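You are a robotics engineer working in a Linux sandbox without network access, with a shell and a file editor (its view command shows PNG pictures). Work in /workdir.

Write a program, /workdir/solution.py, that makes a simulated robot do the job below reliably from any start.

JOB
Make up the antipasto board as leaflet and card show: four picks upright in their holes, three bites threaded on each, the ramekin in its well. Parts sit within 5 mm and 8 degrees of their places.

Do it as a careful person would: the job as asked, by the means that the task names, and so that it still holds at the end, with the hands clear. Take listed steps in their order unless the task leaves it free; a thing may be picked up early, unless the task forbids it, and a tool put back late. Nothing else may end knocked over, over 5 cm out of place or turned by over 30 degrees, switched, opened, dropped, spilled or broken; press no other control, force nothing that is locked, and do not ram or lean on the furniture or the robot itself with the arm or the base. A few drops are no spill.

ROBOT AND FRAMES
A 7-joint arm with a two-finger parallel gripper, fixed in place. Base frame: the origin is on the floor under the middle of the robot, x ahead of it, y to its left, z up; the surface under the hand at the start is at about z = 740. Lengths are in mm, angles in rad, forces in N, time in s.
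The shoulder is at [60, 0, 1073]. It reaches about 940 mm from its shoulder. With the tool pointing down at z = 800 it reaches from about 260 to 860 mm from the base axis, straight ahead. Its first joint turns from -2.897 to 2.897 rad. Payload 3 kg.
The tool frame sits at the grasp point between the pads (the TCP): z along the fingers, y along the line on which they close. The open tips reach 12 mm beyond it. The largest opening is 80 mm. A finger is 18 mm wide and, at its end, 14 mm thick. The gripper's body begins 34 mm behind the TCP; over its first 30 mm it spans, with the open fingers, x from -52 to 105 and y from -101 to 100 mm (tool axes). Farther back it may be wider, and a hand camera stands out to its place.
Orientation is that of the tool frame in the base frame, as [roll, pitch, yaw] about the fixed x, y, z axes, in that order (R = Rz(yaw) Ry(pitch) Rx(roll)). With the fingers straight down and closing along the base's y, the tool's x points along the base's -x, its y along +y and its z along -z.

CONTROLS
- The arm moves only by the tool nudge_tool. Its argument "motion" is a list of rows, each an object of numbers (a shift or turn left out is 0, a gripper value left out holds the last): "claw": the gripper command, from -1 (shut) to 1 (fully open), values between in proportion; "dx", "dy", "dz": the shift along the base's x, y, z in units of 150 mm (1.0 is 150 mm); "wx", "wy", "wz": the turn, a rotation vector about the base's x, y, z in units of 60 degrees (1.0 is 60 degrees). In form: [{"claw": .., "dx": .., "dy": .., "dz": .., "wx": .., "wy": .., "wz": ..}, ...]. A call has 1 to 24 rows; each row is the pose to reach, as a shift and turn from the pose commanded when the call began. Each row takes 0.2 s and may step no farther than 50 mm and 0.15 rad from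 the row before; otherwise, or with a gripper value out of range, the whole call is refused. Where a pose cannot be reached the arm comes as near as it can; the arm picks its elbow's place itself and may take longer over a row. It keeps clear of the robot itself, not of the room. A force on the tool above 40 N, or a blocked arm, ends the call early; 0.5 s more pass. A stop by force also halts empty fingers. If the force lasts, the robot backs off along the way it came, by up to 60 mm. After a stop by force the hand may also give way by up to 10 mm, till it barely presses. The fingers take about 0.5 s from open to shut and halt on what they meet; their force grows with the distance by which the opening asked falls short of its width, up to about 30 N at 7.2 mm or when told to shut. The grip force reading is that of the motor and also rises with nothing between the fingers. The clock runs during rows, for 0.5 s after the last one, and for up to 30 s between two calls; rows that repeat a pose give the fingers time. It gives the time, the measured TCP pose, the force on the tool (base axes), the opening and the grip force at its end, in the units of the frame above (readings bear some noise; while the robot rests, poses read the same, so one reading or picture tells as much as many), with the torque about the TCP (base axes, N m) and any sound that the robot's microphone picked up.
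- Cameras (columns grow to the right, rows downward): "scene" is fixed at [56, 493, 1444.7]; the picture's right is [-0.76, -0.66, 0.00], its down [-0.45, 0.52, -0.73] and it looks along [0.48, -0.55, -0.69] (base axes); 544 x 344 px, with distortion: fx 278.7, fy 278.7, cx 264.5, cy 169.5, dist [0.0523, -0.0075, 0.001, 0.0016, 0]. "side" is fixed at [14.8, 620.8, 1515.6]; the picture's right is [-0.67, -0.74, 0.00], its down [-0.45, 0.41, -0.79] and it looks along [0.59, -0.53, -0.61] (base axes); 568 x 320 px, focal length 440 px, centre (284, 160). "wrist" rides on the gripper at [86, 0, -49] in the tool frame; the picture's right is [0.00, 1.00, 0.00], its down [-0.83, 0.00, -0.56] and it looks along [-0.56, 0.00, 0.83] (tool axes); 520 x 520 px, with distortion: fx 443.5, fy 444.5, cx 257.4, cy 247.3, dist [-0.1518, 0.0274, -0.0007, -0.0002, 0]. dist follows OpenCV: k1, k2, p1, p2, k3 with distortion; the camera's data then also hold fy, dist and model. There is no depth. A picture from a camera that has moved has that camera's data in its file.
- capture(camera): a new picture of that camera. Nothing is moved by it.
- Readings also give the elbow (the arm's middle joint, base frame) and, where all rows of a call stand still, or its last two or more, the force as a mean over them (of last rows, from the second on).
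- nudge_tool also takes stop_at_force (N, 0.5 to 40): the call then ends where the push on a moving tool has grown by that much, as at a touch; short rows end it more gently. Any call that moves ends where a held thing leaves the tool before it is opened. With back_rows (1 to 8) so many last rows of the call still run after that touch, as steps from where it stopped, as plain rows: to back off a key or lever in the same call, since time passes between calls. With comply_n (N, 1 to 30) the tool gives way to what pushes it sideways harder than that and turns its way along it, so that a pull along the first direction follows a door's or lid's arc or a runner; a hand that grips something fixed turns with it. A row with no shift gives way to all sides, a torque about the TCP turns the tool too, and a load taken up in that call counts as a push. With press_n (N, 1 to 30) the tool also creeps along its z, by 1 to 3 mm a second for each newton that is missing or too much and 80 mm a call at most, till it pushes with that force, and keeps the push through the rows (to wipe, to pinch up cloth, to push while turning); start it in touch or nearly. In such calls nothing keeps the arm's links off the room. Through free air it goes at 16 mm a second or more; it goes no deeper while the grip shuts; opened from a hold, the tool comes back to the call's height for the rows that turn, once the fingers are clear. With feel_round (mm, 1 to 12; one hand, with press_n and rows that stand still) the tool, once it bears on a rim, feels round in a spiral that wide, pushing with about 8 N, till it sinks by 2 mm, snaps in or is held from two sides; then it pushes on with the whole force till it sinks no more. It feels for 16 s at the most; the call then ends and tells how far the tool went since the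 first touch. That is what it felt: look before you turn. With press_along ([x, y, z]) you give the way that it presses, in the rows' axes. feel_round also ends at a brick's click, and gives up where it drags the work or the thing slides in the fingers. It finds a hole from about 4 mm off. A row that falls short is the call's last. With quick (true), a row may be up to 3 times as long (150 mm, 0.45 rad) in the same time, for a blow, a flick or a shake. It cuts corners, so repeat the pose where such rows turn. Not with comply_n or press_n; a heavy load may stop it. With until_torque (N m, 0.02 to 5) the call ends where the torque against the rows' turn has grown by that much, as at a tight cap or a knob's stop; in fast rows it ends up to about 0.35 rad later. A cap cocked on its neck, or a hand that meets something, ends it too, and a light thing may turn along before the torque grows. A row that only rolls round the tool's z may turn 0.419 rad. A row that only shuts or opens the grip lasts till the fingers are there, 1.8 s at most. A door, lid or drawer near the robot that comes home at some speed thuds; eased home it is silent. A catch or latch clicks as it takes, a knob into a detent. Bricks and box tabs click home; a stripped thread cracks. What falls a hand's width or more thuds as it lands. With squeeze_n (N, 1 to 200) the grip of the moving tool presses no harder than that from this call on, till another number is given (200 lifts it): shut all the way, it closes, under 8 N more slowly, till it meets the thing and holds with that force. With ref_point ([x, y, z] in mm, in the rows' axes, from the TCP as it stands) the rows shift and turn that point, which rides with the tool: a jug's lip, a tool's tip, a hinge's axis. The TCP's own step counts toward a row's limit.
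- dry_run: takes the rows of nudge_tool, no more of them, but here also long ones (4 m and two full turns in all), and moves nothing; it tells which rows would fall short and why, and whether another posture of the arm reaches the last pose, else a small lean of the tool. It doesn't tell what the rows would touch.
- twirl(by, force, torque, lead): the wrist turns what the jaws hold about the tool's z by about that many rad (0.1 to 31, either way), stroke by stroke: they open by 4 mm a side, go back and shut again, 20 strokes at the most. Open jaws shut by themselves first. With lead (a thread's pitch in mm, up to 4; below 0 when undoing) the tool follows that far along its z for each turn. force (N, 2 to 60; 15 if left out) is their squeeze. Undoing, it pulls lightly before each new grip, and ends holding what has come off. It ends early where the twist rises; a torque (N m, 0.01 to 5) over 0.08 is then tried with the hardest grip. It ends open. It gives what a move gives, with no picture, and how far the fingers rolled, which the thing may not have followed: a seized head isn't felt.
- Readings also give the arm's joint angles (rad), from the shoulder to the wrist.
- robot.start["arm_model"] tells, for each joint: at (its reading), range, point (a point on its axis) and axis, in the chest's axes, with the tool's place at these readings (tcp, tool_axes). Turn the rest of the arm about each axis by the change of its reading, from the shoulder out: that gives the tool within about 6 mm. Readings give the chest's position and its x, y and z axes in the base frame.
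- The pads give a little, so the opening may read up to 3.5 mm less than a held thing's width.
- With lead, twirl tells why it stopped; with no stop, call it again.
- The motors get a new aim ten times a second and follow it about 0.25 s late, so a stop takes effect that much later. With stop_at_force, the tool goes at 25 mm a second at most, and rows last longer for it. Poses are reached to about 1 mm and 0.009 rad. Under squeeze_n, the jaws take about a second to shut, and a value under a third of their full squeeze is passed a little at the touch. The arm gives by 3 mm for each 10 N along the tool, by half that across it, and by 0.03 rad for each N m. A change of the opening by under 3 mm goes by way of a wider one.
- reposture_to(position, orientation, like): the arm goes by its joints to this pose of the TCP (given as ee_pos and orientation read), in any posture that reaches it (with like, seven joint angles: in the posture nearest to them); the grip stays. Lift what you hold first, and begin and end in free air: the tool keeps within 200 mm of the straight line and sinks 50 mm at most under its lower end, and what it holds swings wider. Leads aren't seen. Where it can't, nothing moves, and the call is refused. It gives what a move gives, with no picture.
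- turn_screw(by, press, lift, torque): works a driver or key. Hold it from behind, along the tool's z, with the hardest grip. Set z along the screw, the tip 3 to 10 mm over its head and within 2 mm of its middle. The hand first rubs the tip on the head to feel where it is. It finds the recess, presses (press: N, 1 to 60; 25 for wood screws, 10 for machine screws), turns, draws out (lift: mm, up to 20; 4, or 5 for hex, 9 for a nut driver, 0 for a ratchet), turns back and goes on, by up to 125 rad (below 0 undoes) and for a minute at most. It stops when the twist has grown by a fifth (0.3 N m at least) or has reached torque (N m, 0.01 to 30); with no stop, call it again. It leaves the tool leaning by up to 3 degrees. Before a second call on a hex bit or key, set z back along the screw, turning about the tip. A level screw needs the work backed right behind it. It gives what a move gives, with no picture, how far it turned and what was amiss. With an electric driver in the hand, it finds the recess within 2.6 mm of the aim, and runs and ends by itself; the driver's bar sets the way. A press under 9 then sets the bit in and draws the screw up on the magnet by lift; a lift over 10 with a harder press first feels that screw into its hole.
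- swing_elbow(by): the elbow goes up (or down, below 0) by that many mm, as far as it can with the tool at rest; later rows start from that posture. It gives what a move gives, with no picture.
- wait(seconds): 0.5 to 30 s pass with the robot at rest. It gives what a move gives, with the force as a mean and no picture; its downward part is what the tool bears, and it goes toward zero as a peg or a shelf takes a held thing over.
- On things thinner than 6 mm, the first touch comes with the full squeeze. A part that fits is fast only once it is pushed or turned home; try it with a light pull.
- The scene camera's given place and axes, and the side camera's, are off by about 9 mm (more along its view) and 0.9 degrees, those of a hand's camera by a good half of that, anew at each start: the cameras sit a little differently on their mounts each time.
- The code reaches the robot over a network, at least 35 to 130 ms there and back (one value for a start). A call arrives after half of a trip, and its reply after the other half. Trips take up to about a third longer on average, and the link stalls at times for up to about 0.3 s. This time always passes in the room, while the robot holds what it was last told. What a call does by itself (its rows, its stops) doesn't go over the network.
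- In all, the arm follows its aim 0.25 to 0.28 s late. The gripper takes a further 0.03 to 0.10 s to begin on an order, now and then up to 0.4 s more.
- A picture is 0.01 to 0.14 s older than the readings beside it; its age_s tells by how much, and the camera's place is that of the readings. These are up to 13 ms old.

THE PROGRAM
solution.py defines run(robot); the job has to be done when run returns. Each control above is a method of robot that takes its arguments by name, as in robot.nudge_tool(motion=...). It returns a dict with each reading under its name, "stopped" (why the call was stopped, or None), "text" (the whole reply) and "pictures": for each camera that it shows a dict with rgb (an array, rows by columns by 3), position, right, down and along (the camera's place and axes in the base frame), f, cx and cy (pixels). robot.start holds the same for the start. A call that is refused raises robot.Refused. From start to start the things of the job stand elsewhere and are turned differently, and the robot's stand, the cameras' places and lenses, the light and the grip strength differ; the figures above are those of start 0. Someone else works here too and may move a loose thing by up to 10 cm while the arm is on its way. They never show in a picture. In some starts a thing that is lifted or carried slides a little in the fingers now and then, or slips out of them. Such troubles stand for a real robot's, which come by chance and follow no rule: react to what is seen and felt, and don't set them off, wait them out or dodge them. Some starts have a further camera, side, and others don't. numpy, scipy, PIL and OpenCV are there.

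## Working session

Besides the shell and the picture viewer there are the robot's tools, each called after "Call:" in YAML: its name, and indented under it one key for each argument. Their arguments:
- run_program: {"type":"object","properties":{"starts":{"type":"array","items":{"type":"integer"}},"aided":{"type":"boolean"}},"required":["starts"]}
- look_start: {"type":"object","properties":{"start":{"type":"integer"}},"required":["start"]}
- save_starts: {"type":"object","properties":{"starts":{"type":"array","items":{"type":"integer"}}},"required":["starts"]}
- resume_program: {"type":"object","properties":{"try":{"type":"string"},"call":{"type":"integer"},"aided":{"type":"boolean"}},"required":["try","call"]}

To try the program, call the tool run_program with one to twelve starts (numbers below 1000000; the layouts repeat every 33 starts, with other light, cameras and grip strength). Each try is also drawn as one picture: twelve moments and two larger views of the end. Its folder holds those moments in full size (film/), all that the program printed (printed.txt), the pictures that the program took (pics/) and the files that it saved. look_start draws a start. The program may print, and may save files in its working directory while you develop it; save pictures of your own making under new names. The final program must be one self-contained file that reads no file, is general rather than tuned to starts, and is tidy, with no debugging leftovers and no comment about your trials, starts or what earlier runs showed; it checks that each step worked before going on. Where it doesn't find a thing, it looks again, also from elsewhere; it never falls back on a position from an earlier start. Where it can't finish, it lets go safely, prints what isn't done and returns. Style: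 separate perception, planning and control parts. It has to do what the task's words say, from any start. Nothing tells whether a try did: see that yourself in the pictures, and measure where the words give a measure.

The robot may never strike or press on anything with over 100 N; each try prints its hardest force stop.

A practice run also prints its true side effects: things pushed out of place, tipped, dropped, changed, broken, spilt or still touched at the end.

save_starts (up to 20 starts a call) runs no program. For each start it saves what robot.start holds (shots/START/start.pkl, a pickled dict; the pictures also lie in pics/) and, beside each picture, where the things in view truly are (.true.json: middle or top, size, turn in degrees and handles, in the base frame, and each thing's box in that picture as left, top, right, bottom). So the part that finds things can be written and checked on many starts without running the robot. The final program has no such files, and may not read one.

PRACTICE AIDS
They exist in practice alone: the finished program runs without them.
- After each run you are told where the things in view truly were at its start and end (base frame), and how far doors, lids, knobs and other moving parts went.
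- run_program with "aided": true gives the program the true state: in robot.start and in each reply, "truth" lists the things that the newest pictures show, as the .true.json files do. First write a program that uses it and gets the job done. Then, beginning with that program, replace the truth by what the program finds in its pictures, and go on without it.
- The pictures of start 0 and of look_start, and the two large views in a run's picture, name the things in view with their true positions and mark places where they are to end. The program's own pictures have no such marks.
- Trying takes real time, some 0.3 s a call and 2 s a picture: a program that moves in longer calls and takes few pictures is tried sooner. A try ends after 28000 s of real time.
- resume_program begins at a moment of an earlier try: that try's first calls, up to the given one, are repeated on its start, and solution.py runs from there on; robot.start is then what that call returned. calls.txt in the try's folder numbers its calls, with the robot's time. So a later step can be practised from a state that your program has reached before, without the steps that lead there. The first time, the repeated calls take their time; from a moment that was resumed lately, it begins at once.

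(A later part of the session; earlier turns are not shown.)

```bash
cd /workdir; cat src/p1_percep.py
```

```text
# ======================================================================================
# Perception: finding things in the wrist camera's pictures and measuring their poses
# ======================================================================================

LOCKED = 1e-4   # spread of a pose parameter that a fit may not change


class Camera:
    """The wrist camera: its lens, its white balance and its mount on the tool."""

    def __init__(self, picture, tool):
        self.focal = np.array([picture["f"], picture.get("fy", picture["f"])], float)
        self.centre = np.array([picture["cx"], picture["cy"]], float)
        self.dist = np.array(picture.get("dist", np.zeros(5)), float)
        axes = np.column_stack([picture["right"], picture["down"], picture["along"]])
        self.mount = inverse(tool) @ make_pose(picture["position"], Rotation.from_matrix(axes).as_rotvec())
        self.slack = 6.0    # how far the mount may be off
        self.gain = grey_balance(picture["rgb"])
        rows, columns = np.indices(picture["rgb"].shape[:2])
        matrix = np.array([[self.focal[0], 0, self.centre[0]], [0, self.focal[1], self.centre[1]], [0, 0, 1]])
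        pixels = np.dstack([columns, rows]).reshape(-1, 1, 2).astype(float)
        flat = cv2.undistortPointsIter(pixels, matrix, self.dist, None, None, (cv2.TERM_CRITERIA_COUNT, 15, 0))
        self.rays = np.dstack([flat.reshape(*rows.shape, 2), np.ones(rows.shape)]).astype(np.float32)

    def project(self, points):
        """Pixels of points in the camera's frame. Points behind it land far outside the picture."""
        depth = np.maximum(points[..., 2], 1e-3)
        x, y = np.clip(points[..., 0] / depth, -4, 4), np.clip(points[..., 1] / depth, -4, 4)
        k1, k2, p1, p2, k3 = self.dist
        r2 = x * x + y * y
        radial = 1 + r2 * (k1 + r2 * (k2 + r2 * k3))
        bent = (x * radial + 2 * p1 * x * y + p2 * (r2 + 2 * x * x), y * radial + 2 * p2 * x * y + p1 * (r2 + 2 * y * y))
        return np.stack(bent, axis=-1) * self.focal + self.centre


class View:
    """One picture, white-balanced, with the tool pose at which it was taken."""

    def __init__(self, camera, rgb, tool, opening):
        self.camera, self.tool = camera, tool
        self.rgb = cv2.GaussianBlur((rgb * camera.gain).astype(np.float32), (0, 0), 0.6)
        self.free = np.ones(rgb.shape[:2], bool)
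        self.free[:3] = self.free[-3:] = self.free[:, :3] = self.free[:, -3:] = False
        for box in finger_boxes(opening):
            self.free &= ~self.cover(transform(tool, box_corners(box + [[-camera.slack], [camera.slack]])))

    @property
    def pose(self):
        return self.tool @ self.camera.mount

    def project(self, points):
        return self.camera.project(transform(inverse(self.pose), points))

    def ray(self, pixel):
        """Unit vector, in base axes, through a pixel."""
        local = cv2.getRectSubPix(self.camera.rays, (1, 1), (float(pixel[0]), float(pixel[1])))[0, 0]
        return self.pose[:3, :3] @ local / norm(local)

    def at_height(self, pixel, z):
        ray, eye = self.ray(pixel), self.pose[:3, 3]
        return eye + ray * (z - eye[2]) / min(ray[2], -0.05)

    def scale_at(self, point):
        """Pixels for each mm at a point."""
        return self.camera.focal[0] / norm(point - self.pose[:3, 3])

    def sample(self, image, pixels):
        """Bilinear samples of an image at a two-dimensional array of pixels."""
        return cv2.remap(image, pixels.astype(np.float32), None, cv2.INTER_LINEAR, borderMode=cv2.BORDER_REPLICATE)

    def shows(self, pixels):
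        """Which of the pixels lie in the picture and beside the fingers."""
        index = np.clip(np.round(pixels).astype(int), 0, np.array(self.free.shape[::-1]) - 1)
        return self.free[index[..., 1], index[..., 0]]

    def cover(self, points):
        """Mask of the pixels that the convex body of these points covers."""
        mask = np.zeros(self.rgb.shape[:2], np.uint8)
        _, pixels, _ = outline(self, points, 6.0)
        if len(pixels) > 2:
            cv2.fillPoly(mask, [np.round(pixels).astype(np.int32)], 1)
        return mask > 0


# ---- colours

def chroma(rgb):
    """Log ratios of red and of blue to green; shadows hardly change them."""
    logs = np.log(rgb + 2.0)
    return logs[..., 0] - logs[..., 1], logs[..., 2] - logs[..., 1]


def grey_balance(rgb):
    """Channel gains that make the table, the commonest dull colour in the picture, grey."""
    ratios = np.stack(chroma(cv2.GaussianBlur(rgb, (0, 0), 1.5)[: 2 * len(rgb) // 3: 3, ::3]), axis=-1).reshape(-1, 2)
    cast = np.zeros(2)
    for width in (0.12, 0.08, 0.05, 0.03, 0.03):
        weights = np.exp(-0.5 * (norm(ratios - cast) / width) ** 2) + 1e-12
        cast = weights @ ratios / weights.sum()
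    return np.exp([-cast[0], 0.0, -cast[1]])


def ramp(values, zero, one):
    return np.clip((values - zero) / (one - zero), 0, 1)


def likeness(colour, rgb):
    """How much, from 0 to 1, white-balanced pixels look like a named colour."""
    red, blue = chroma(rgb)
    warmth = red / np.maximum(-blue, 0.05)
    if colour == "green":
        return ramp(-blue, 0.25, 0.55) * ramp(warmth, 0.06, -0.04)
    if colour == "yellow":
        return ramp(-blue, 0.3, 0.6) * ramp(warmth, -0.02, 0.08) * ramp(warmth, 0.38, 0.28)
    if colour == "wood":
        return ramp(-blue, 0.18, 0.36) * ramp(warmth, 0.12, 0.3) * ramp(warmth, 1.5, 1.0)
    if colour == "red":
        return ramp(red, 0.2, 0.45) * ramp(warmth, 1.1, 1.7) * ramp(blue, 0.15, 0.0)
    if colour == "blue":
        return ramp(-red, 0.06, 0.18) * ramp(blue, 0.02, 0.1)
    return ramp(np.abs(red - 0.03), 0.24, 0.12) * ramp(np.abs(blue + 0.1), 0.36, 0.2)


def edge_gate(colour, inside, outside):
    """How well the colours on both sides of a step suit the outline of a patch."""
    darker = (outside.sum(-1) - inside.sum(-1)) / (outside.sum(-1) + inside.sum(-1) + 15)
    if colour == "hole":
        return ramp(darker, 0.02, 0.12)
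    if colour == "rim":
        return likeness("wood", outside) * ramp(darker, -0.1, 0.08)
    if colour == "white":
        return likeness(colour, inside) * (1 - 0.7 * likeness(colour, outside) * ramp(darker, -0.06, 0.0))
    return likeness(colour, inside) * (1 - 0.75 * likeness(colour, outside))


# ---- fitting a shape to the edges in pictures

def outline(view, points, spacing):
    """Points evenly spaced round the silhouette of a convex body, their pixels and outward normals."""
    local = transform(inverse(view.pose), points)
    points, local = points[local[:, 2] > 5], local[local[:, 2] > 5]
    if len(points) < 3:
        return np.zeros((0, 3)), np.zeros((0, 2)), np.zeros((0, 2))
    flat = local[:, :2] / local[:, 2:] * view.camera.focal
    ring = cv2.convexHull(flat.astype(np.float32), returnPoints=False).ravel()
    ring = np.append(ring, ring[0])
    run = np.append(0, np.cumsum(norm(np.diff(flat[ring], axis=0))))
    marks = np.linspace(0, run[-1], int(np.clip(run[-1] / spacing, 12, 600)), endpoint=False)
    spots, ahead = (np.column_stack([np.interp(at, run, axis) for axis in points[ring].T]) for at in (marks, marks + 0.3))
    pixels = view.project(spots)
    tangents = view.project(ahead) - pixels
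    return spots, pixels, tangents[:, ::-1] * [1, -1] / (norm(tangents)[:, None] + 1e-9)


def trace(view, patches, pose, reach):
    """Looks across the patches' outlines for their edges, up to `reach` pixels to either side.

    Gives rows of: point on the thing (3), edge pixel (2), normal (2) and the edge's strength.
    """
    found = [np.zeros((0, 8))]
    offsets = np.arange(-reach - 2.5, reach + 2.6, 0.5)
    for patch in patches:
        points = transform(pose, patch.points)
        sight = view.pose[:3, 3] - points.mean(axis=0)
        if patch.facing and patch.facing * pose[:3, 2] @ sight < 0.3 * norm(sight):
            continue
        spots, pixels, normals = outline(view, points, 2.0 if patch.colour == "hole" else 4.0)
        seen = view.shows(pixels + 2 * normals) & view.shows(pixels - 2 * normals)
        if not seen.any():
            continue
        spots, pixels, normals = spots[seen], pixels[seen], normals[seen]
        across = pixels[:, None] + normals[:, None] * offsets[:, None]
        profile = view.sample(view.rgb, across)
        step = norm(profile[:, 7:-3] - profile[:, 3:-7]) / (norm(profile).mean(axis=1, keepdims=True) + 15)
        gate = edge_gate(patch.colour, profile[:, :-10], profile[:, 10:]) * view.shows(across[:, 5:-5])
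        nearness = np.exp(-0.5 * (offsets[5:-5] / (reach + 2)) ** 2)
        best = np.argmax(step * gate * nearness, axis=1).clip(1, step.shape[1] - 2)
        rows = np.arange(len(best))
        before, peak, after = (step[rows, best + i] for i in (-1, 0, 1))
        fine = np.clip((after - before) / np.maximum(4 * peak - 2 * before - 2 * after, 1e-6), -1, 1)
        edge = pixels + normals * (offsets[5:-5][best] + 0.5 * fine)[:, None]
        strength = gate[rows, best] * ramp(peak, 0.03, 0.14)
        found.append(np.column_stack([transform(inverse(pose), spots), edge, normals, strength]))
    return np.concatenate(found)


@dataclass(eq=False)
class Fit:
    pose: np.ndarray
    hits: float         # outline points that met their edge
    tried: int          # outline points that were in view

    @property
    def share(self):
        return self.hits / max(self.tried, 12)

    @property
    def merit(self):
        return self.hits - 0.4 * self.tried


def fit(views, patches, pose, spread, reaches=(9, 5, 3, 2), frame=None, mount_spread=None):
    """Moves a shape until its outlines lie on the edges in the views.

    `spread` is the expected error of the pose along and about the axes of `frame` (the pose itself
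    if left out). With `mount_spread` the camera's mount is corrected in the same fit.
    """
    camera = views[0].camera
    frame = pose if frame is None else frame
    in_frame, mount = inverse(frame) @ pose, camera.mount
    spread = np.array(list(spread) + list(mount_spread or ()), float)
    loose = np.flatnonzero(spread > LOCKED)
    change = np.zeros(len(spread))

    def pose_at(x):
        return frame @ make_pose(x[:3], x[3:6]) @ in_frame

    def mount_at(x):
        return mount @ make_pose(x[6:9], x[9:]) if mount_spread else mount

    def misfit(x, edges):
        shape, eye = pose_at(x), mount_at(x)
        return np.concatenate([((camera.project(transform(inverse(view.tool @ eye) @ shape, e[:, :3])) - e[:, 3:5])
                                * e[:, 5:7]).sum(axis=1) for view, e in zip(views, edges)])

    for reach in reaches:
        edges = [trace(view, patches, pose_at(change), reach) for view in views]
        strength = np.concatenate(edges)[:, 7]
        errors = misfit(change, edges)
        if not len(loose):
            continue
        slopes = np.column_stack([(misfit(change + 1e-4 * np.eye(len(spread))[i], edges) - errors) / 1e-4 for i in loose])
        step = np.zeros(len(loose))
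        for scale in (reach, reach / 2, reach / 3, reach / 3):
            weighted = slopes.T * strength / (1 + ((errors + slopes @ step) / scale) ** 2) / (0.6 + reach / 4) ** 2
            prior = spread[loose] ** -2
            step = -np.linalg.solve(weighted @ slopes + np.diag(prior), weighted @ errors + prior * change[loose])
        change[loose] += step
        errors = errors + slopes @ step
        camera.mount = mount_at(change)
    return Fit(pose_at(change), float(strength @ np.exp(-0.5 * (errors / 1.2) ** 2)), len(errors))


# ---- the furniture: boards, leaflet and card

MAP_CELL, MAP_REACH = 4.0, 1100.0
MAP_POINTS = np.stack(np.meshgrid(np.arange(-300, MAP_REACH, MAP_CELL), np.arange(-MAP_REACH, MAP_REACH, MAP_CELL)), axis=-1)


def ground_map(views, z, feature):
    """The mean of a feature of the views on a level plane; 0 where no view shows it."""
    points = np.dstack([MAP_POINTS, np.full(MAP_POINTS.shape[:2], z)])
    total, weight = np.zeros((2,) + points.shape[:2], np.float32)
    for view in views:
        pixels = view.project(points)
        central = view.shows(pixels) * np.exp(-(norm(pixels - view.camera.centre) / 150) ** 2) * (norm(MAP_POINTS) < MAP_REACH)
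        total += central * view.sample(feature(view).astype(np.float32), pixels)
        weight += central
    return total / (weight + 1e-6)


def best_match(ground, areas, yaws, allowed=None):
    """Best place and yaw of a pattern of weighted rectangles (x0, x1, y0, y1, weight) on a map."""
    half = int(max(np.hypot(max(abs(a[0]), abs(a[1])), max(abs(a[2]), abs(a[3]))) for a in areas) / MAP_CELL) + 1
    grid_x, grid_y = np.meshgrid(*[np.arange(-half, half + 1) * MAP_CELL] * 2)
    best = (-np.inf, None, 0.0)
    for yaw in yaws:
        x, y = np.cos(yaw) * grid_x + np.sin(yaw) * grid_y, np.cos(yaw) * grid_y - np.sin(yaw) * grid_x
        masks = [((x >= x0) & (x < x1) & (y >= y0) & (y < y1), weight) for x0, x1, y0, y1, weight in areas]
        score = cv2.filter2D(ground, -1, sum(weight * mask / mask.sum() for mask, weight in masks).astype(np.float32))
        if allowed:
            score[~allowed(yaw)] = -np.inf
        cell = np.unravel_index(np.argmax(score), score.shape)
        best = max(best, (score[cell], MAP_POINTS[cell], yaw), key=lambda match: match[0])
    return best


def level_spread(shift, yaw):
    return (shift, shift, LOCKED, LOCKED, LOCKED, yaw)


def find_slab(views, body, size):
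    """Pose of the top of a board that lies on the table, or None."""
    top = TABLE_Z + size[2]
    ground = ground_map(views, top, lambda view: likeness(body.colour, view.rgb))
    x, y = size[:2] / 2
    areas = [(-x, x, -y, y, 1.0)] + [(*sides, -0.25) for sides in ((x + 12, x + 40, -y, y), (-x - 40, -x - 12, -y, y),
                                                                  (-x, x, y + 12, y + 40), (-x, x, -y - 40, -y - 12))]
    score, place, yaw = best_match(ground, areas, np.arange(0, np.pi, 0.07))
    if score < 0.5:
        return None
    return fit(views, [body], yawed(yaw, (*place, top)), level_spread(20, 0.1), (20, 12, 6, 3)).pose


def find_board(views):
    """Pose of the wooden board, turned so that its x points to the well, or None."""
    pose = find_slab(views, BOARD_BODY, BOARD_SIZE)
    if pose is None:
        return None
    ways = [pose, pose @ yawed(np.pi)]
    return max(ways, key=lambda way: sum(fit([view], BOARD_HOLES + [BOARD_WELL], way, level_spread(3, 0.01), (5, 3, 2)).hits
                                         for view in views))


def greyness(rgb):
    return ramp(np.hypot(*chroma(rgb)), 0.11, 0.06)


def paperness(view):
    """High on paper, whose weakest channel outshines the table, and on the brown that is printed on it."""
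    weakest = np.log(view.rgb.min(axis=2) + 5)
    grey = view.free & (greyness(view.rgb) > 0.9)
    level = np.percentile(weakest[grey], 60) if grey.sum() > 2000 else np.median(weakest)
    return np.maximum(np.clip(weakest - level, 0, 0.8), 0.4 * likeness("wood", view.rgb))


def table_goes_on(view, points):
    """Whether the view shows the table, or a board on it, at most of these points."""
    pixels = view.project(points)
    rgb = view.sample(view.rgb, pixels[None])[0]
    table = np.maximum(greyness(rgb), np.maximum(likeness("blue", rgb), likeness("wood", rgb) * (rgb[:, 0] > 70)))
    return np.mean(table[view.shows(pixels)] > 0.5) > 0.6 if view.shows(pixels).any() else False


def find_table(views):
    """Outline of the grey table top, joined to the robot's base."""
    grey = ndimage.binary_opening(ground_map(views, TABLE_Z, lambda view: greyness(view.rgb)) > 0.7, iterations=4)
    labels, count = ndimage.label(grey)
    sizes = ndimage.sum(grey, labels, range(count + 1))
    points = np.vstack([MAP_POINTS[sizes[labels] > 0.2 * sizes.max()], [(0, 0)]])
    return cv2.convexHull(points.astype(np.float32))


def find_panels(views, board):
    """Leaflet and card, found by the straight foot of their front faces."""
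    def local(pose):
        return (MAP_POINTS - pose[:2, 3]) @ pose[:2, :2]

    ground = ground_map(views, TABLE_Z, paperness)
    ground[np.all(np.abs(local(board)) < BOARD_SIZE[:2] / 2 + 25, axis=-1) & (ground < 0.45)] = 0
    bearing = np.arctan2(MAP_POINTS[..., 1], MAP_POINTS[..., 0])
    panels = []
    for size in PANEL_SIZES:
        y = size[0] / 2
        areas = [(0, 10, -y, y, 0.7), (10, 110, -y, y, 0.9), (-20, -3, -y, y, -1.2),
                 (0, 16, y + 4, y + 28, -0.2), (0, 16, -y - 28, -y - 4, -0.2)]
        score, place, yaw = best_match(ground, areas, np.arange(-1.6, 1.9, 0.05), lambda a: np.abs(wrap(bearing - a)) < 0.9)
        if score > 0.2:
            face = Patch(panel_face(*size), "white")
            pose = fit(views, [face], yawed(yaw, (*place, TABLE_Z)), level_spread(8, 0.04), (6, 4, 3)).pose
            panels.append((pose, size))
            ground[(local(pose)[..., 0] > -10) & (np.abs(local(pose)[..., 1]) < y + 5)] = 0
    return panels


def calibrate(views, board):
    """Corrects the camera's mount and the board's pose together, on the board's holes."""
    fit_mount = (6, 6, 6, 0.012, 0.012, 0.012)
    rough = fit(views, [BOARD_BODY], board, level_spread(15, 0.05), (24, 14, 8, 4), mount_spread=fit_mount)
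    return fit(views, BOARD_HOLES + [BOARD_WELL], rough.pose, level_spread(3, 0.02), (5, 3, 2, 2), mount_spread=fit_mount)


# ---- loose things

def blob_radius(kind):
    """Radius of the largest circle within the coloured part of a thing."""
    return {PICK: 5.0, SALAMI: 14.0, CHEESE: 11.5}.get(kind, kind.width / 2)


def resting_pose(kind, view, pixel, world):
    """Pose of an upright thing whose coloured part is centred on a pixel."""
    if kind is PICK:
        foot_z = TABLE_Z + SOCKET_SIZE[2] - SOCKET_DEPTH
        return make_pose((*view.at_height(pixel, foot_z + 22)[:2], foot_z + kind.height / 2))
    place = view.at_height(pixel, TABLE_Z + 8 + kind.height / 2)
    return make_pose(view.at_height(pixel, world.support_z(place) + kind.height / 2))


def colour_mask(view, colour, scale):
    """Pixels of a colour, with specks, glints and bores filled in."""
    smooth = cv2.GaussianBlur(view.rgb, (0, 0), max(0.5, 0.7 * scale))
    mask = likeness(colour, smooth) > 0.5
    if colour == "white":
        bright = np.log(smooth.min(axis=2) + 5)
        kernel = np.ones((int(38 * scale),) * 2, np.uint8)
        mask &= bright - cv2.morphologyEx(cv2.blur(bright, (5, 5)), cv2.MORPH_OPEN, kernel) > 0.3
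        mask &= chroma(smooth)[1] < -0.03
    if colour == "blue":
        mask &= chroma(smooth)[0] < -0.33
    return mask


def spot_things(view, world):
    """The loose things that a view shows, each with a rough pose."""
    open_ground = view.free.copy()
    for pose, (width, length) in world.panels:
        face = panel_face(width + 8, length)
        open_ground &= ~view.cover(transform(pose, np.vstack([face, face[:12] + (2 * face[-1, 0], 0, 0)])))
    for thing in world.placed():
        open_ground &= ~view.cover(transform(thing.pose, thing.kind.patches[0].points * 1.15))
    scale = view.scale_at(view.at_height(view.camera.centre, TABLE_Z + 15))
    things = []
    for colour in ("green", "yellow", "red", "white", "blue"):
        mask = (colour_mask(view, colour, scale) & open_ground).astype(np.uint8)
        gap = int((16 if colour == "blue" else 2.5) * scale) | 1
        mask = cv2.morphologyEx(mask, cv2.MORPH_CLOSE, cv2.getStructuringElement(cv2.MORPH_ELLIPSE, (gap, gap)))
        depth = cv2.distanceTransform(ndimage.binary_fill_holes(mask).astype(np.uint8), cv2.DIST_L2, 5)
        rows, columns = np.indices(depth.shape)
        for _ in range(25):
            row, column = np.unravel_index(np.argmax(depth), depth.shape)
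            radius = depth[row, column]
            if radius < 2.0:
                break
            distance = np.hypot(rows - row, columns - column)
            blob = (distance < 1.6 * radius + 1) & (depth > 0)
            pixel = np.array([columns[blob].mean(), rows[blob].mean()])
            depth[distance < 1.9 * radius + 2] = 0
            whole = view.free[distance < 1.3 * radius + 1].all()
            kind = whole and name_blob(view, colour, pixel, radius, distance)
            if kind:
                things.append(Thing(kind, resting_pose(kind, view, pixel, world)))
    return [thing for thing in things if cv2.pointPolygonTest(world.table, tuple(thing.position[:2]), True) > -15]


def name_blob(view, colour, pixel, radius, distance):
    """The kind of thing that a blob of a colour and an inner radius (pixels) is, or None."""
    size = radius / view.scale_at(view.at_height(pixel, TABLE_Z + 18))
    core, ring = view.rgb[distance <= 0.8 * radius], view.rgb[(distance > 1.7 * radius) & (distance < 2.2 * radius + 1)]
    if colour == "red":
        kind = PICK if size < 7.8 else TOMATO if chroma(core.mean(axis=0))[0] > 1.05 else SALAMI
    else:
        kind = {"green": OLIVE, "yellow": CHEESE, "white": MOZZARELLA, "blue": RAMEKIN}[colour]
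    if not 0.6 < size / blob_radius(kind) < 1.5 or np.mean(likeness("red", ring) > 0.5) > 0.4 or core.max() < 20:
        return None
    if kind is MOZZARELLA and np.percentile(core.min(axis=1), 70) < 1.45 * np.percentile(ring.min(axis=1), 70):
        return None
    return kind


def update_things(world, view):
    """Brings the list of loose things up to date with a view."""
    seen, unseen = spot_things(view, world), list(world.things)
    pairs = [(norm(old.position[:2] - new.position[:2]), old, new) for old in unseen for new in seen if old.kind is new.kind]
    for distance, old, new in sorted(pairs, key=lambda pair: pair[0]):
        if distance < 20 and old in unseen and new in seen:
            old.pose, old.missed = new.pose, 0
            unseen.remove(old)
            seen.remove(new)
    for old in unseen:
        old.missed += in_full_view(view, old.kind, old.pose)
    world.things = [thing for thing in world.things if thing.missed < 2] + seen


def in_full_view(view, kind, pose):
    points = transform(pose, kind.patches[0].points)
    middle = points.mean(axis=0)
    return bool(view.shows(view.project(middle + 1.5 * (points - middle))).all())


def bore_axes(view, kind, centre):
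    """Axes that the two darkest spots on a bite would stand for."""
    scale = view.scale_at(centre)
    grey = np.log(cv2.GaussianBlur(view.rgb.max(axis=2), (0, 0), 1.0 * scale) + 10)
    size = int(10 * scale) | 1
    dips = cv2.morphologyEx(grey, cv2.MORPH_BLACKHAT, cv2.getStructuringElement(cv2.MORPH_ELLIPSE, (size, size)))
    rows, columns = np.indices(grey.shape)
    middle = view.project(centre[None])[0]
    dips[np.hypot(columns - middle[0], rows - middle[1]) > 0.97 * kind.height / 2 * scale] = 0
    axes = []
    for _ in range(2):
        row, column = np.unravel_index(np.argmax(dips), dips.shape)
        if dips[row, column] < 0.08:
            break
        dips[np.hypot(columns - column, rows - row) < 5 * scale] = 0
        ray, offset = view.ray((column, row)), view.pose[:3, 3] - centre
        aside = offset - ray * (offset @ ray)
        axes.append(aside - ray * np.sqrt(max((kind.height / 2) ** 2 - aside @ aside, 0)))
    return axes


def measure_bite(views, kind, pose):
    """A bite's pose in any attitude, from its outline and its bore."""
    spins = (0, np.pi / 6, np.pi / 3) if kind.square else (0,)
    rough = [fit(views, kind.patches[:1], pose @ yawed(spin), (6, 6, 6, LOCKED, LOCKED, LOCKED), (12, 6, 3)) for spin in spins]
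    centre = max(rough, key=lambda f: f.merit).pose[:3, 3]
    axes = [UP] + [axis for view in views for axis in bore_axes(view, kind, centre)]
    starts = [along_axis(centre, axis, spin) for axis in axes for spin in spins]
    starts += [along_axis(centre, (np.cos(a), np.sin(a), 0)) for a in np.arange(6) * np.pi / 6]
    spread = (2, 2, 2, 0.2, 0.2, 0.3 if kind.square else LOCKED)
    return max((fit(views, kind.patches, start, spread, (5, 3, 2, 2)) for start in starts), key=lambda f: f.merit)


def measure(views, thing):
    """The pose of a loose thing from close views, with its z pointing upward."""
    kind = thing.kind
    if kind not in BITES:
        return fit(views, standing_patches(kind), thing.pose, (6, 6, 0.5, 0.01, 0.01, LOCKED), (14, 8, 4, 2, 2))
    best = measure_bite(views, kind, thing.pose)
    if best.pose[2, 2] < 0:
        best.pose = best.pose @ make_pose(turn=(np.pi, 0, 0))
    if tilt_of(best.pose) < 0.15:
        upright = yawed(np.arctan2(best.pose[1, 0], best.pose[0, 0]), best.pose[:3, 3])
        level = fit(views, kind.patches, upright, (2, 2, 2, LOCKED, LOCKED, 0.1 if kind.square else LOCKED), (3, 2))
        if level.hits > 0.9 * best.hits:
            return level
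    return best


def standing_patches(kind, sunk=SOCKET_DEPTH):
    """The patches of a thing; for a pick, without the end of its foot that a hole hides."""
    if kind is not PICK:
        return kind.patches
    foot, stem = kind.patches
    return [Patch(np.maximum(foot.points, (-np.inf, -np.inf, sunk - kind.height / 2)), foot.colour), stem]


def board_patches(world):
    """What shows of the board as it stands: its body, its empty holes and the stems in the others."""
    picks, ramekin = world.steps[0], world.steps[-1][0]
    holes = [Patch(transform(slot.pose, PICK.patches[1].points), "wood") if slot.filled else hole
             for slot, hole in zip(picks, BOARD_HOLES)]
    return [BOARD_BODY] + holes + ([] if ramekin.filled else [BOARD_WELL])


def measure_held(view, kind, held, slide, swing):
    """Pose of the held thing, given how far it may have slid along and swung between the fingers."""
    return fit([view], kind.patches, view.tool @ held, (1.0, LOCKED, slide, 0.004, swing, LOCKED), (20, 10, 5, 3, 2), view.tool)
```

```bash
cd /workdir; cat src/p2_plan.py src/p3_control.py
```

```text
# ======================================================================================
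# Planning: reach, clearance, and the choice of views, grasps and routes
# ======================================================================================

SHOULDER = np.array([60.0, 0.0])
FINGERS_DOWN = np.diag([1.0, -1.0, -1.0, 1.0])
MIDDLE_TWIST = -0.785           # middle of the last joint's range
HEADINGS = np.arange(24) * np.pi / 12
UNUSABLE = 1e3                  # a cost from which on a choice is ruled out


def hand_pose(position, heading, tilt):
    """Tool pose with the camera's side toward `heading`; a positive tilt raises the camera."""
    return yawed(heading, position) @ make_pose(turn=(0, -tilt, 0)) @ FINGERS_DOWN


def polar(poses):
    """Tool poses as radius, bearing, height, wrist twist and lean (3): a space in which lines are good paths."""
    offset = poses[..., :2, 3] - SHOULDER
    bearing = np.arctan2(offset[..., 1], offset[..., 0])
    heading = np.arctan2(poses[..., 0, 1], -poses[..., 1, 1])
    twist = MIDDLE_TWIST + wrap(np.pi - heading + bearing - MIDDLE_TWIST)
    level = Rotation.from_rotvec(heading[..., None] * UP).inv()
    lean = (level * Rotation.from_matrix(poses[..., :3, :3] @ FINGERS_DOWN[:3, :3])).as_rotvec()
    return np.concatenate([np.stack([norm(offset), bearing, poses[..., 2, 3], twist], axis=-1), lean], axis=-1)


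def from_polar(coordinates):
    radius, bearing, z, twist, *lean = coordinates
    position = (*(SHOULDER + radius * np.array([np.cos(bearing), np.sin(bearing)])), z)
    return yawed(np.pi + bearing - twist, position) @ make_pose(turn=lean) @ FINGERS_DOWN


def leg(start, goal, step, turn=0.13):
    """Poses from one tool pose to another that speed up and slow down gently."""
    first, last = polar(start), polar(goal)
    change = last - first
    length = norm(change[:3] * (1, max(first[0], last[0]), 1))
    count = int(1.5 * max(length / step, (abs(change[1] - change[3]) + norm(change[4:])) / turn, abs(change[3]) / turn)) + 1
    times = np.arange(1, count + 1) / count
    return [from_polar(first + change * t * t * (3 - 2 * t)) for t in times]


class Kinematics:
    """The arm's chain, solved with the elbow up."""

    def __init__(self, start):
        model, chest = start["arm_model"], np.array(start["chest position"], float)
        self.at = np.array(model["at"], float)
        self.points = np.array(model["point"], float) + chest
        self.axes = np.array(model["axis"], float) / norm(np.array(model["axis"], float))[:, None]
        self.tool = make_pose(model["tcp"] + chest, Rotation.from_matrix(np.transpose(model["tool_axes"])).as_rotvec())
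        self.limits = np.array(model["range"], float)
        self.limits[3, 0], self.limits[5, 0] = 0.6, 0.05    # keep off the stretched elbow and the straight wrist

    def forward(self, joints):
        """Tool poses, and the points and directions of the joints' axes, for rows of joint angles."""
        chain = np.tile(np.eye(4), (len(joints), 1, 1))
        points, axes = [], []
        for point, axis, angles in zip(self.points, self.axes, (joints - self.at).T):
            points.append(chain[:, :3, :3] @ point + chain[:, :3, 3])
            axes.append(chain[:, :3, :3] @ axis)
            link = np.tile(np.eye(4), (len(joints), 1, 1))
            link[:, :3, :3] = Rotation.from_rotvec(angles[:, None] * axis).as_matrix()
            link[:, :3, 3] = point - link[:, :3, :3] @ point
            chain = chain @ link
        return chain @ self.tool, np.stack(points, axis=1), np.stack(axes, axis=1)

    def solve(self, poses):
        """For each pose: how far the joints stay from their limits (below 0 if out of reach), and the links' spheres."""
        coordinates = polar(poses)
        joints = np.tile([0, 0.3, 0, 1.8, 0, 1.0, 0], (len(poses), 1))
        joints[:, 0], joints[:, 6] = coordinates[:, 1], coordinates[:, 3]
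        moving = [0, 1, 3, 4, 5, 6]
        for _ in range(16):
            tools, points, axes = self.forward(joints)
            errors = np.hstack([(poses - tools)[:, :3, 3] / 400, turn_between(tools, poses)])
            slopes = np.concatenate([np.cross(axes, tools[:, None, :3, 3] - points) / 400, axes], axis=2)[:, moving]
            step = np.linalg.solve(slopes @ np.swapaxes(slopes, 1, 2) + 1e-3 * np.eye(6), slopes @ errors[..., None])[..., 0]
            joints[:, moving] += step / np.maximum(1, norm(step) / 0.6)[:, None]
            joints = np.clip(joints, *(self.limits + [-0.05, 0.05]).T)
        margin = np.minimum(joints - self.limits[:, 0], self.limits[:, 1] - joints).min(axis=1)
        wrist, forearm = points[:, 5], points[:, 3] - points[:, 5]
        flange_end = poses[:, :3, 3] - 207 * poses[:, :3, 2]
        links = np.stack([flange_end, flange_end - 50 * poses[:, :3, 2], wrist, wrist + 0.25 * forearm, wrist + 0.5 * forearm], axis=1)
        return np.where(norm(errors) < 0.01, margin, -1.0), links


LINK_RADIUS = 65.0


def skin(boxes, spacing=17.0):
    """Points on the faces of boxes."""
    points = []
    for low, high in boxes:
        grid = np.array(list(product(*(np.linspace(a, b, int(np.ceil((b - a) / spacing)) + 1) for a, b in zip(low, high)))))
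        points.append(grid[np.any(np.isclose(grid, low) | np.isclose(grid, high), axis=1)])
    return np.concatenate(points)


def box_distance(points, box):
    """Signed distance from points to a box given by its lowest and highest corner."""
    beyond = np.maximum(box[0] - points, points - box[1])
    return np.sqrt(np.square(np.maximum(beyond, 0)).sum(axis=-1)) + np.minimum(beyond.max(axis=-1), 0)


def top_box(size):
    """Box of a given size that hangs under the origin."""
    return np.array([(-size[0] / 2, -size[1] / 2, -size[2]), (size[0] / 2, size[1] / 2, 0)])


def balls_of(kind, pose):
    return np.column_stack([transform(pose, kind.balls[:, :3]), kind.balls[:, 3]])


BODY_SKIN = skin(HAND_BODY)


class Obstacles:
    """Everything on the table but one thing, as boxes and spheres."""

    def __init__(self, world, but=None):
        others = [t for t in world.things if t is not but and not (but and norm(t.position - but.position) < 10)]
        self.balls = np.concatenate([np.zeros((0, 4))] + [balls_of(t.kind, t.pose) for t in others + world.placed()])
        self.blocks = [(pose, top_box(size)) for pose, size in ((world.board, BOARD_SIZE), (world.prep, PREP_SIZE)) if pose is not None]
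        sockets = world.sockets + [t.position for t in world.things if t.kind is PICK and tilt_of(t.pose) < 0.5]
        self.blocks += [(make_pose((*place[:2], TABLE_Z + SOCKET_SIZE[2])), top_box(SOCKET_SIZE)) for place in sockets]
        for pose, (width, length) in world.panels:
            box = np.array([(-3, -width / 2 - 5, -5), (60, width / 2 + 5, length + 5)])
            self.blocks.append((pose @ make_pose(turn=(0, PANEL_LEAN, 0)), box))

    def from_blocks(self, points):
        """Least distance from each row of points to the table and the boxes."""
        distance = points[..., 2].min(axis=1) - TABLE_Z
        middle = points.mean(axis=1)
        extent = norm(points - middle[:, None]).max(axis=1)
        for pose, box in self.blocks:
            near = box_distance(transform(inverse(pose), middle), box) < extent + 40
            if near.any():
                distance[near] = np.minimum(distance[near], box_distance(transform(inverse(pose), points[near]), box).min(axis=1))
        return distance

    def from_balls(self, points):
        """Least distance from each row of points to the spheres."""
        return (norm(points[:, :, None] - self.balls[:, :3]) - self.balls[:, 3]).min(axis=(1, 2), initial=np.inf)

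    def boxes_from_balls(self, poses, boxes):
        """Least distance from boxes that ride on the tool to the spheres."""
        balls = self.balls[norm(self.balls[:, None, :3] - poses[:, :3, 3]).min(axis=1) < 220]
        local = transform(inverse(poses), balls[:, :3])
        return np.min([(box_distance(local, box) - balls[:, 3]).min(axis=1, initial=np.inf) for box in boxes], axis=0)

    def clearances(self, poses, opening, links):
        """For tool poses: room from fingers to furniture, fingers to things, and the rest of the arm to either."""
        fingers = finger_boxes(opening)
        body = np.min([self.from_blocks(transform(poses, BODY_SKIN)), self.boxes_from_balls(poses, HAND_BODY),
                       self.from_blocks(links) - LINK_RADIUS, self.from_balls(links) - LINK_RADIUS], axis=0)
        return self.from_blocks(transform(poses, skin(fingers, 10))), self.boxes_from_balls(poses, fingers), body


def shortage(room, least, ample):
    """Cost of having less room than is ample: 1 at the least, prohibitive below it."""
    return np.square(np.maximum(ample - room, 0) / (ample - least)) + UNUSABLE * (room < least)


def jaw_opening(kind):
    """Opening with which the fingers pass a thing."""
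    return kind.width + 13.0


@dataclass(eq=False)
class Grasp:
    tool: np.ndarray
    thing: np.ndarray       # the thing's pose, with its z as it is to point in the end

    @property
    def held(self):
        """The thing's pose in the tool frame once the fingers have centred it."""
        held = inverse(self.tool) @ self.thing
        held[1, 3] = 0.0
        return held


PICK_TIP = PICK.height - HOLE_DEPTH     # height of a seated pick's tip over the board


def release_pose(slot, board, depth=26.0):
    """Where a thing is let go: in its seat, or, for a bite, threaded `depth` under the pick's tip."""
    pose = slot.pose.copy()
    if slot.kind in BITES:
        pose[2, 3] = max(pose[2, 3], PICK_TIP - depth)
    return board @ pose


class Planner:
    """Chooses tool poses and routes that the arm reaches with room to spare."""

    def __init__(self, kinematics, camera, world):
        self.kinematics, self.camera, self.world = kinematics, camera, world

    def cost(self, poses, opening, obstacles, rises=(0.0,), room=1.0):
        """Cost of the tool standing at each pose and at the given heights over it."""
        margin, links = self.kinematics.solve(poses)
        cost = 3 * shortage(margin, 0.15, 0.45)
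        worst = np.zeros(len(poses))
        for rise in rises:
            usable = cost + worst < UNUSABLE
            if usable.any():
                floor, beside, body = obstacles.clearances(shifted(poses[usable], rise * UP), opening, links[usable] + rise * UP)
                tight = shortage(floor, 0.8 * room, 2 * room) + 4 * shortage(beside, room, 8 * room) + 4 * shortage(body, 3 * room, 12 * room)
                worst[usable] = np.maximum(worst[usable], tight)
        return cost + worst

    def view(self, target, distance, twist, opening, unlike=(), tilt=0.0):
        """Tool pose that has a free sight of a point, from another side than the earlier views; or None."""
        options = list(product(HEADINGS, (-0.4, -0.2, 0.0, 0.2, 0.4), (1.0, 1.3, 1.7)))
        poses = np.array([hand_pose(target, heading, lean) @ make_pose(-transform(self.camera.mount, stretch * distance * UP[None])[0])
                          for heading, lean, stretch in options])
        _, leans, stretches = np.transpose(options)
        sights = (poses @ self.camera.mount)[:, :3, 2]
        obstacles = Obstacles(self.world)
        cost = self.cost(poses, opening, obstacles, room=5.0)
        cost += 0.5 * np.abs(polar(poses)[:, 3] - twist) + 8 * (leans - tilt) ** 2 + 4 * (stretches - 1)
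        cost += 10 * ramp(np.minimum(*(test(target - sights[:, None] * np.arange(36, 140, 8)[:, None])
                                       for test in (obstacles.from_blocks, obstacles.from_balls))), 14, 2)
        for view in unlike:
            cost += 8 * ramp(np.arccos(np.clip(sights @ view.pose[:3, 2], -1, 1)), 0.7, 0.2)
        return poses[np.argmin(cost)] if cost.min() < UNUSABLE else None

    def placings(self, slot, helds):
        """For each way of holding the thing: the cheapest tool pose at which to let it go, and its cost."""
        spins = HEADINGS[::6] if slot.kind.square else HEADINGS
        depths = (26.0, 17.0) if slot.kind in BITES else (0.0,)
        goals = np.array([release_pose(slot, self.world.board, depth) @ yawed(spin) for depth in depths for spin in spins])
        poses = goals[None] @ inverse(np.array(helds))[:, None]
        cost = self.cost(poses.reshape(-1, 4, 4), jaw_opening(slot.kind), Obstacles(self.world), (0.0, 20.0, 45.0))
        cost = cost.reshape(poses.shape[:2]) + np.repeat([(depths[0] - depth) / 6 for depth in depths], len(spins))
        return poses, cost + 0.25 * np.abs(polar(poses.reshape(-1, 4, 4))[:, 3].reshape(cost.shape))

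    def placing(self, slot, held):
        """Tool pose at which to let the held thing go, or None."""
        poses, cost = self.placings(slot, [held])
        return poses[0, np.argmin(cost)] if cost.min() < UNUSABLE else None

    def grasp(self, thing, slot, twist):
        """The grasp that suits both where the thing lies and its slot (None: only where it lies); or None."""
        kind = thing.kind
        grip = {PICK: kind.height / 2 - 20, RAMEKIN: kind.height / 2 - 3}.get(kind, 0.0) * UP
        floor = self.world.support_z(thing.position) + 2.0 + (WELL_DEPTH if kind is RAMEKIN else 0.0)
        base = thing.pose if kind.square else along_axis(thing.position, thing.pose[:3, 2])
        ways = [base] + [base @ make_pose(turn=(np.pi, 0, 0))] * int(kind in BITES and tilt_of(base) > 0.9)
        tilts = np.radians([-60, -50, -40, -30, -22, -15, -8, 0, 10, 20, 30, 40, 50, 60, 70, 80, 90])
        tips = np.concatenate([box_corners(box) for box in finger_boxes(jaw_opening(kind))])
        grasps, cost = [], []
        for way, spin, (index, tilt) in product(ways, HEADINGS[::6] if kind.square else HEADINGS, enumerate(tilts)):
            tool = way @ hand_pose(grip, spin, tilt)
            if tool[2, 2] < -0.55 and abs(tool[2, 1]) < 0.55:
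                least = max(2.0, (floor - transform(tool, tips)[:, 2].min()) / -tool[2, 2])
                for back in (least, least + 3.5):
                    if back < 9.5:
                        grasps.append((Grasp(tool @ make_pose(-back * UP), way), index))
                        cost.append(0.25 * back + 3 * tilt_of(tool) ** 2 + 2 * tilt ** 2 + 6 * tool[2, 1] ** 2)
        if not grasps:
            return None
        poses = np.array([grasp.tool for grasp, _ in grasps])
        cost = np.array(cost) + 0.25 * np.abs(polar(poses)[:, 3] - twist)
        cost += self.cost(poses, jaw_opening(kind), Obstacles(self.world, but=thing), (0.0, 12.0, 40.0))
        if slot is not None:
            indices = np.array([index for _, index in grasps])
            for index in np.unique(indices[cost < UNUSABLE]):
                best = np.flatnonzero(indices == index)[np.argmin(cost[indices == index])]
                if cost[best] < cost.min() + 12 or cost.min() >= UNUSABLE:
                    cost[indices == index] += self.placings(slot, [grasps[best][0].held])[1].min()
                else:
                    cost[indices == index] += 50
        return grasps[np.argmin(cost)][0] if cost.min() < UNUSABLE else None

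    def route(self, start, goal, opening, load=None):
        """Corners of a free route between two tool poses. `load` is the held thing's kind and pose in the tool."""
        obstacles = Obstacles(self.world)
        best = (-np.inf, None)
        for corners in self.route_options(start, goal):
            poses = np.array([start] + [pose for a, b in zip([start] + corners, corners) for pose in leg(a, b, 30.0, 0.25)])
            margin, links = self.kinematics.solve(poses)
            room = np.min(obstacles.clearances(poses, opening, links), axis=0)
            if load:
                balls = balls_of(*load)
                points = transform(poses, balls[:, :3])
                room = np.minimum(room, np.minimum(obstacles.from_blocks(points), obstacles.from_balls(points)) - balls[:, 3].max())
            from_ends = [room[i] + 0.25 * norm(poses[:, :3, 3] - poses[i, :3, 3]) for i in (0, -1)]
            spare = np.min(room - np.minimum(25.0, np.minimum(*from_ends)))
            if margin.min() >= min(0.1, margin[0]) and spare > best[0]:
                best = (spare, corners)
            if best[0] > -3:
                break
        return best[1] if best[0] > -18 else None

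    @staticmethod
    def route_options(start, goal):
        """Routes from the most direct to the highest, the higher ones also drawn in toward the robot."""
        yield [goal]
        top = max(start[2, 3], goal[2, 3])
        for z, reach in product(sorted({top, top + 45, max(top, 1010), max(top, 1090)}), (np.inf, 620, 480)):
            corners = []
            for end in (start, goal):
                place = polar(end)
                place[0], place[2] = min(place[0], reach), z
                corners.append(from_polar(place))
            yield corners + [goal]


# ======================================================================================
# Control: moving the arm and the fingers
# ======================================================================================

class Setback(Exception):
    """A step did not work out. The job may try it again."""


class Arm:
    """Turns tool poses into calls of the robot and keeps track of the pose that it was told."""

    ROWS, SHIFT_UNIT, TURN_UNIT, FULL_OPENING = 24, 150.0, np.pi / 3, 80.0

    def __init__(self, robot):
        self.robot, self.reading = robot, robot.start
        self.aim, self.checks = self.pose, 0
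        self.asked_opening = min(self.opening, self.FULL_OPENING)

    @property
    def pose(self):
        return make_pose(self.reading["ee_pos"], Rotation.from_euler("xyz", self.reading["orientation"]).as_rotvec())

    @property
    def opening(self):
        return float(self.reading["opening"])

    def row(self, pose):
        shift, turn = (pose - self.aim)[:3, 3] / self.SHIFT_UNIT, turn_between(self.aim, pose) / self.TURN_UNIT
        values = (2 * self.asked_opening / self.FULL_OPENING - 1, *shift, *turn)
        return dict(zip(("claw", "dx", "dy", "dz", "wx", "wy", "wz"), map(float, values)))

    def follow(self, poses, **options):
        """Runs through the poses, one row each. Tells whether it got to the end."""
        while poses:
            far = np.flatnonzero(norm(turn_between(self.aim, np.array(poses))) > 2.6)
            count = min([self.ROWS, len(poses), *far[:1]])
            self.reading = self.robot.nudge_tool(motion=[self.row(pose) for pose in poses[:count]], **options)
            if self.reading["stopped"]:
                return False
            self.aim, poses = poses[count - 1], poses[count:]
        return True

    def correct_aim(self):
        """Each arrival scatters a little; their mean tells where the arm is really being held."""
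        shift, turn = (self.pose - self.aim)[:3, 3], turn_between(self.aim, self.pose)
        self.checks = 0 if norm(shift) > 4 or norm(turn) > 0.04 else self.checks + 1
        share = max(1 / (self.checks + 1), 0.15)
        self.aim = make_pose(self.aim[:3, 3] + share * shift, share * turn) @ make_pose(turn=turn_between(np.eye(4), self.aim))

    def forget_aim(self):
        self.aim, self.checks = self.pose, 0

    def move(self, corners, step=42.0, turn=0.135):
        """Goes through free air by way of the corners."""
        poses = [pose for a, b in zip([self.aim] + corners, corners) for pose in leg(a, b, step, turn)]
        if not self.follow(poses + poses[-1:]):
            self.forget_aim()
            raise Setback(f"the arm was stopped on its way ({self.reading['stopped']})")
        self.correct_aim()
        if norm((self.pose - corners[-1])[:3, 3]) > 10:
            raise Setback("the arm fell short of its pose")

    def rise(self, height, step=20.0):
        self.move([shifted(self.aim, height * UP)], step)

    def lower(self, z, force, step):
        """Goes straight down to a height or until a touch. Gives the height that is left."""
        heights = np.linspace(0, z - self.aim[2, 3], int(abs(z - self.aim[2, 3]) / step) + 2)[1:]
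        if not self.follow([shifted(self.aim, height * UP) for height in heights], stop_at_force=force):
            self.aim[2, 3] = self.pose[2, 3]
        return self.pose[2, 3] - z

    def set_fingers(self, opening, **options):
        self.asked_opening = float(np.clip(opening, 0, self.FULL_OPENING))
        self.follow([self.aim.copy()] * 2, **options)

    def straighten_elbow(self):
        """Swings the elbow back up, where the planner expects it, if it has drifted aside."""
        joints = self.reading["joint angles"]
        if abs(np.sin(joints[2]) * np.sin(joints[1])) > 0.12:
            self.reading = self.robot.swing_elbow(by=150)
            self.forget_aim()

    def picture(self):
        return self.robot.capture(camera="wrist")["pictures"]["wrist"]["rgb"]
```

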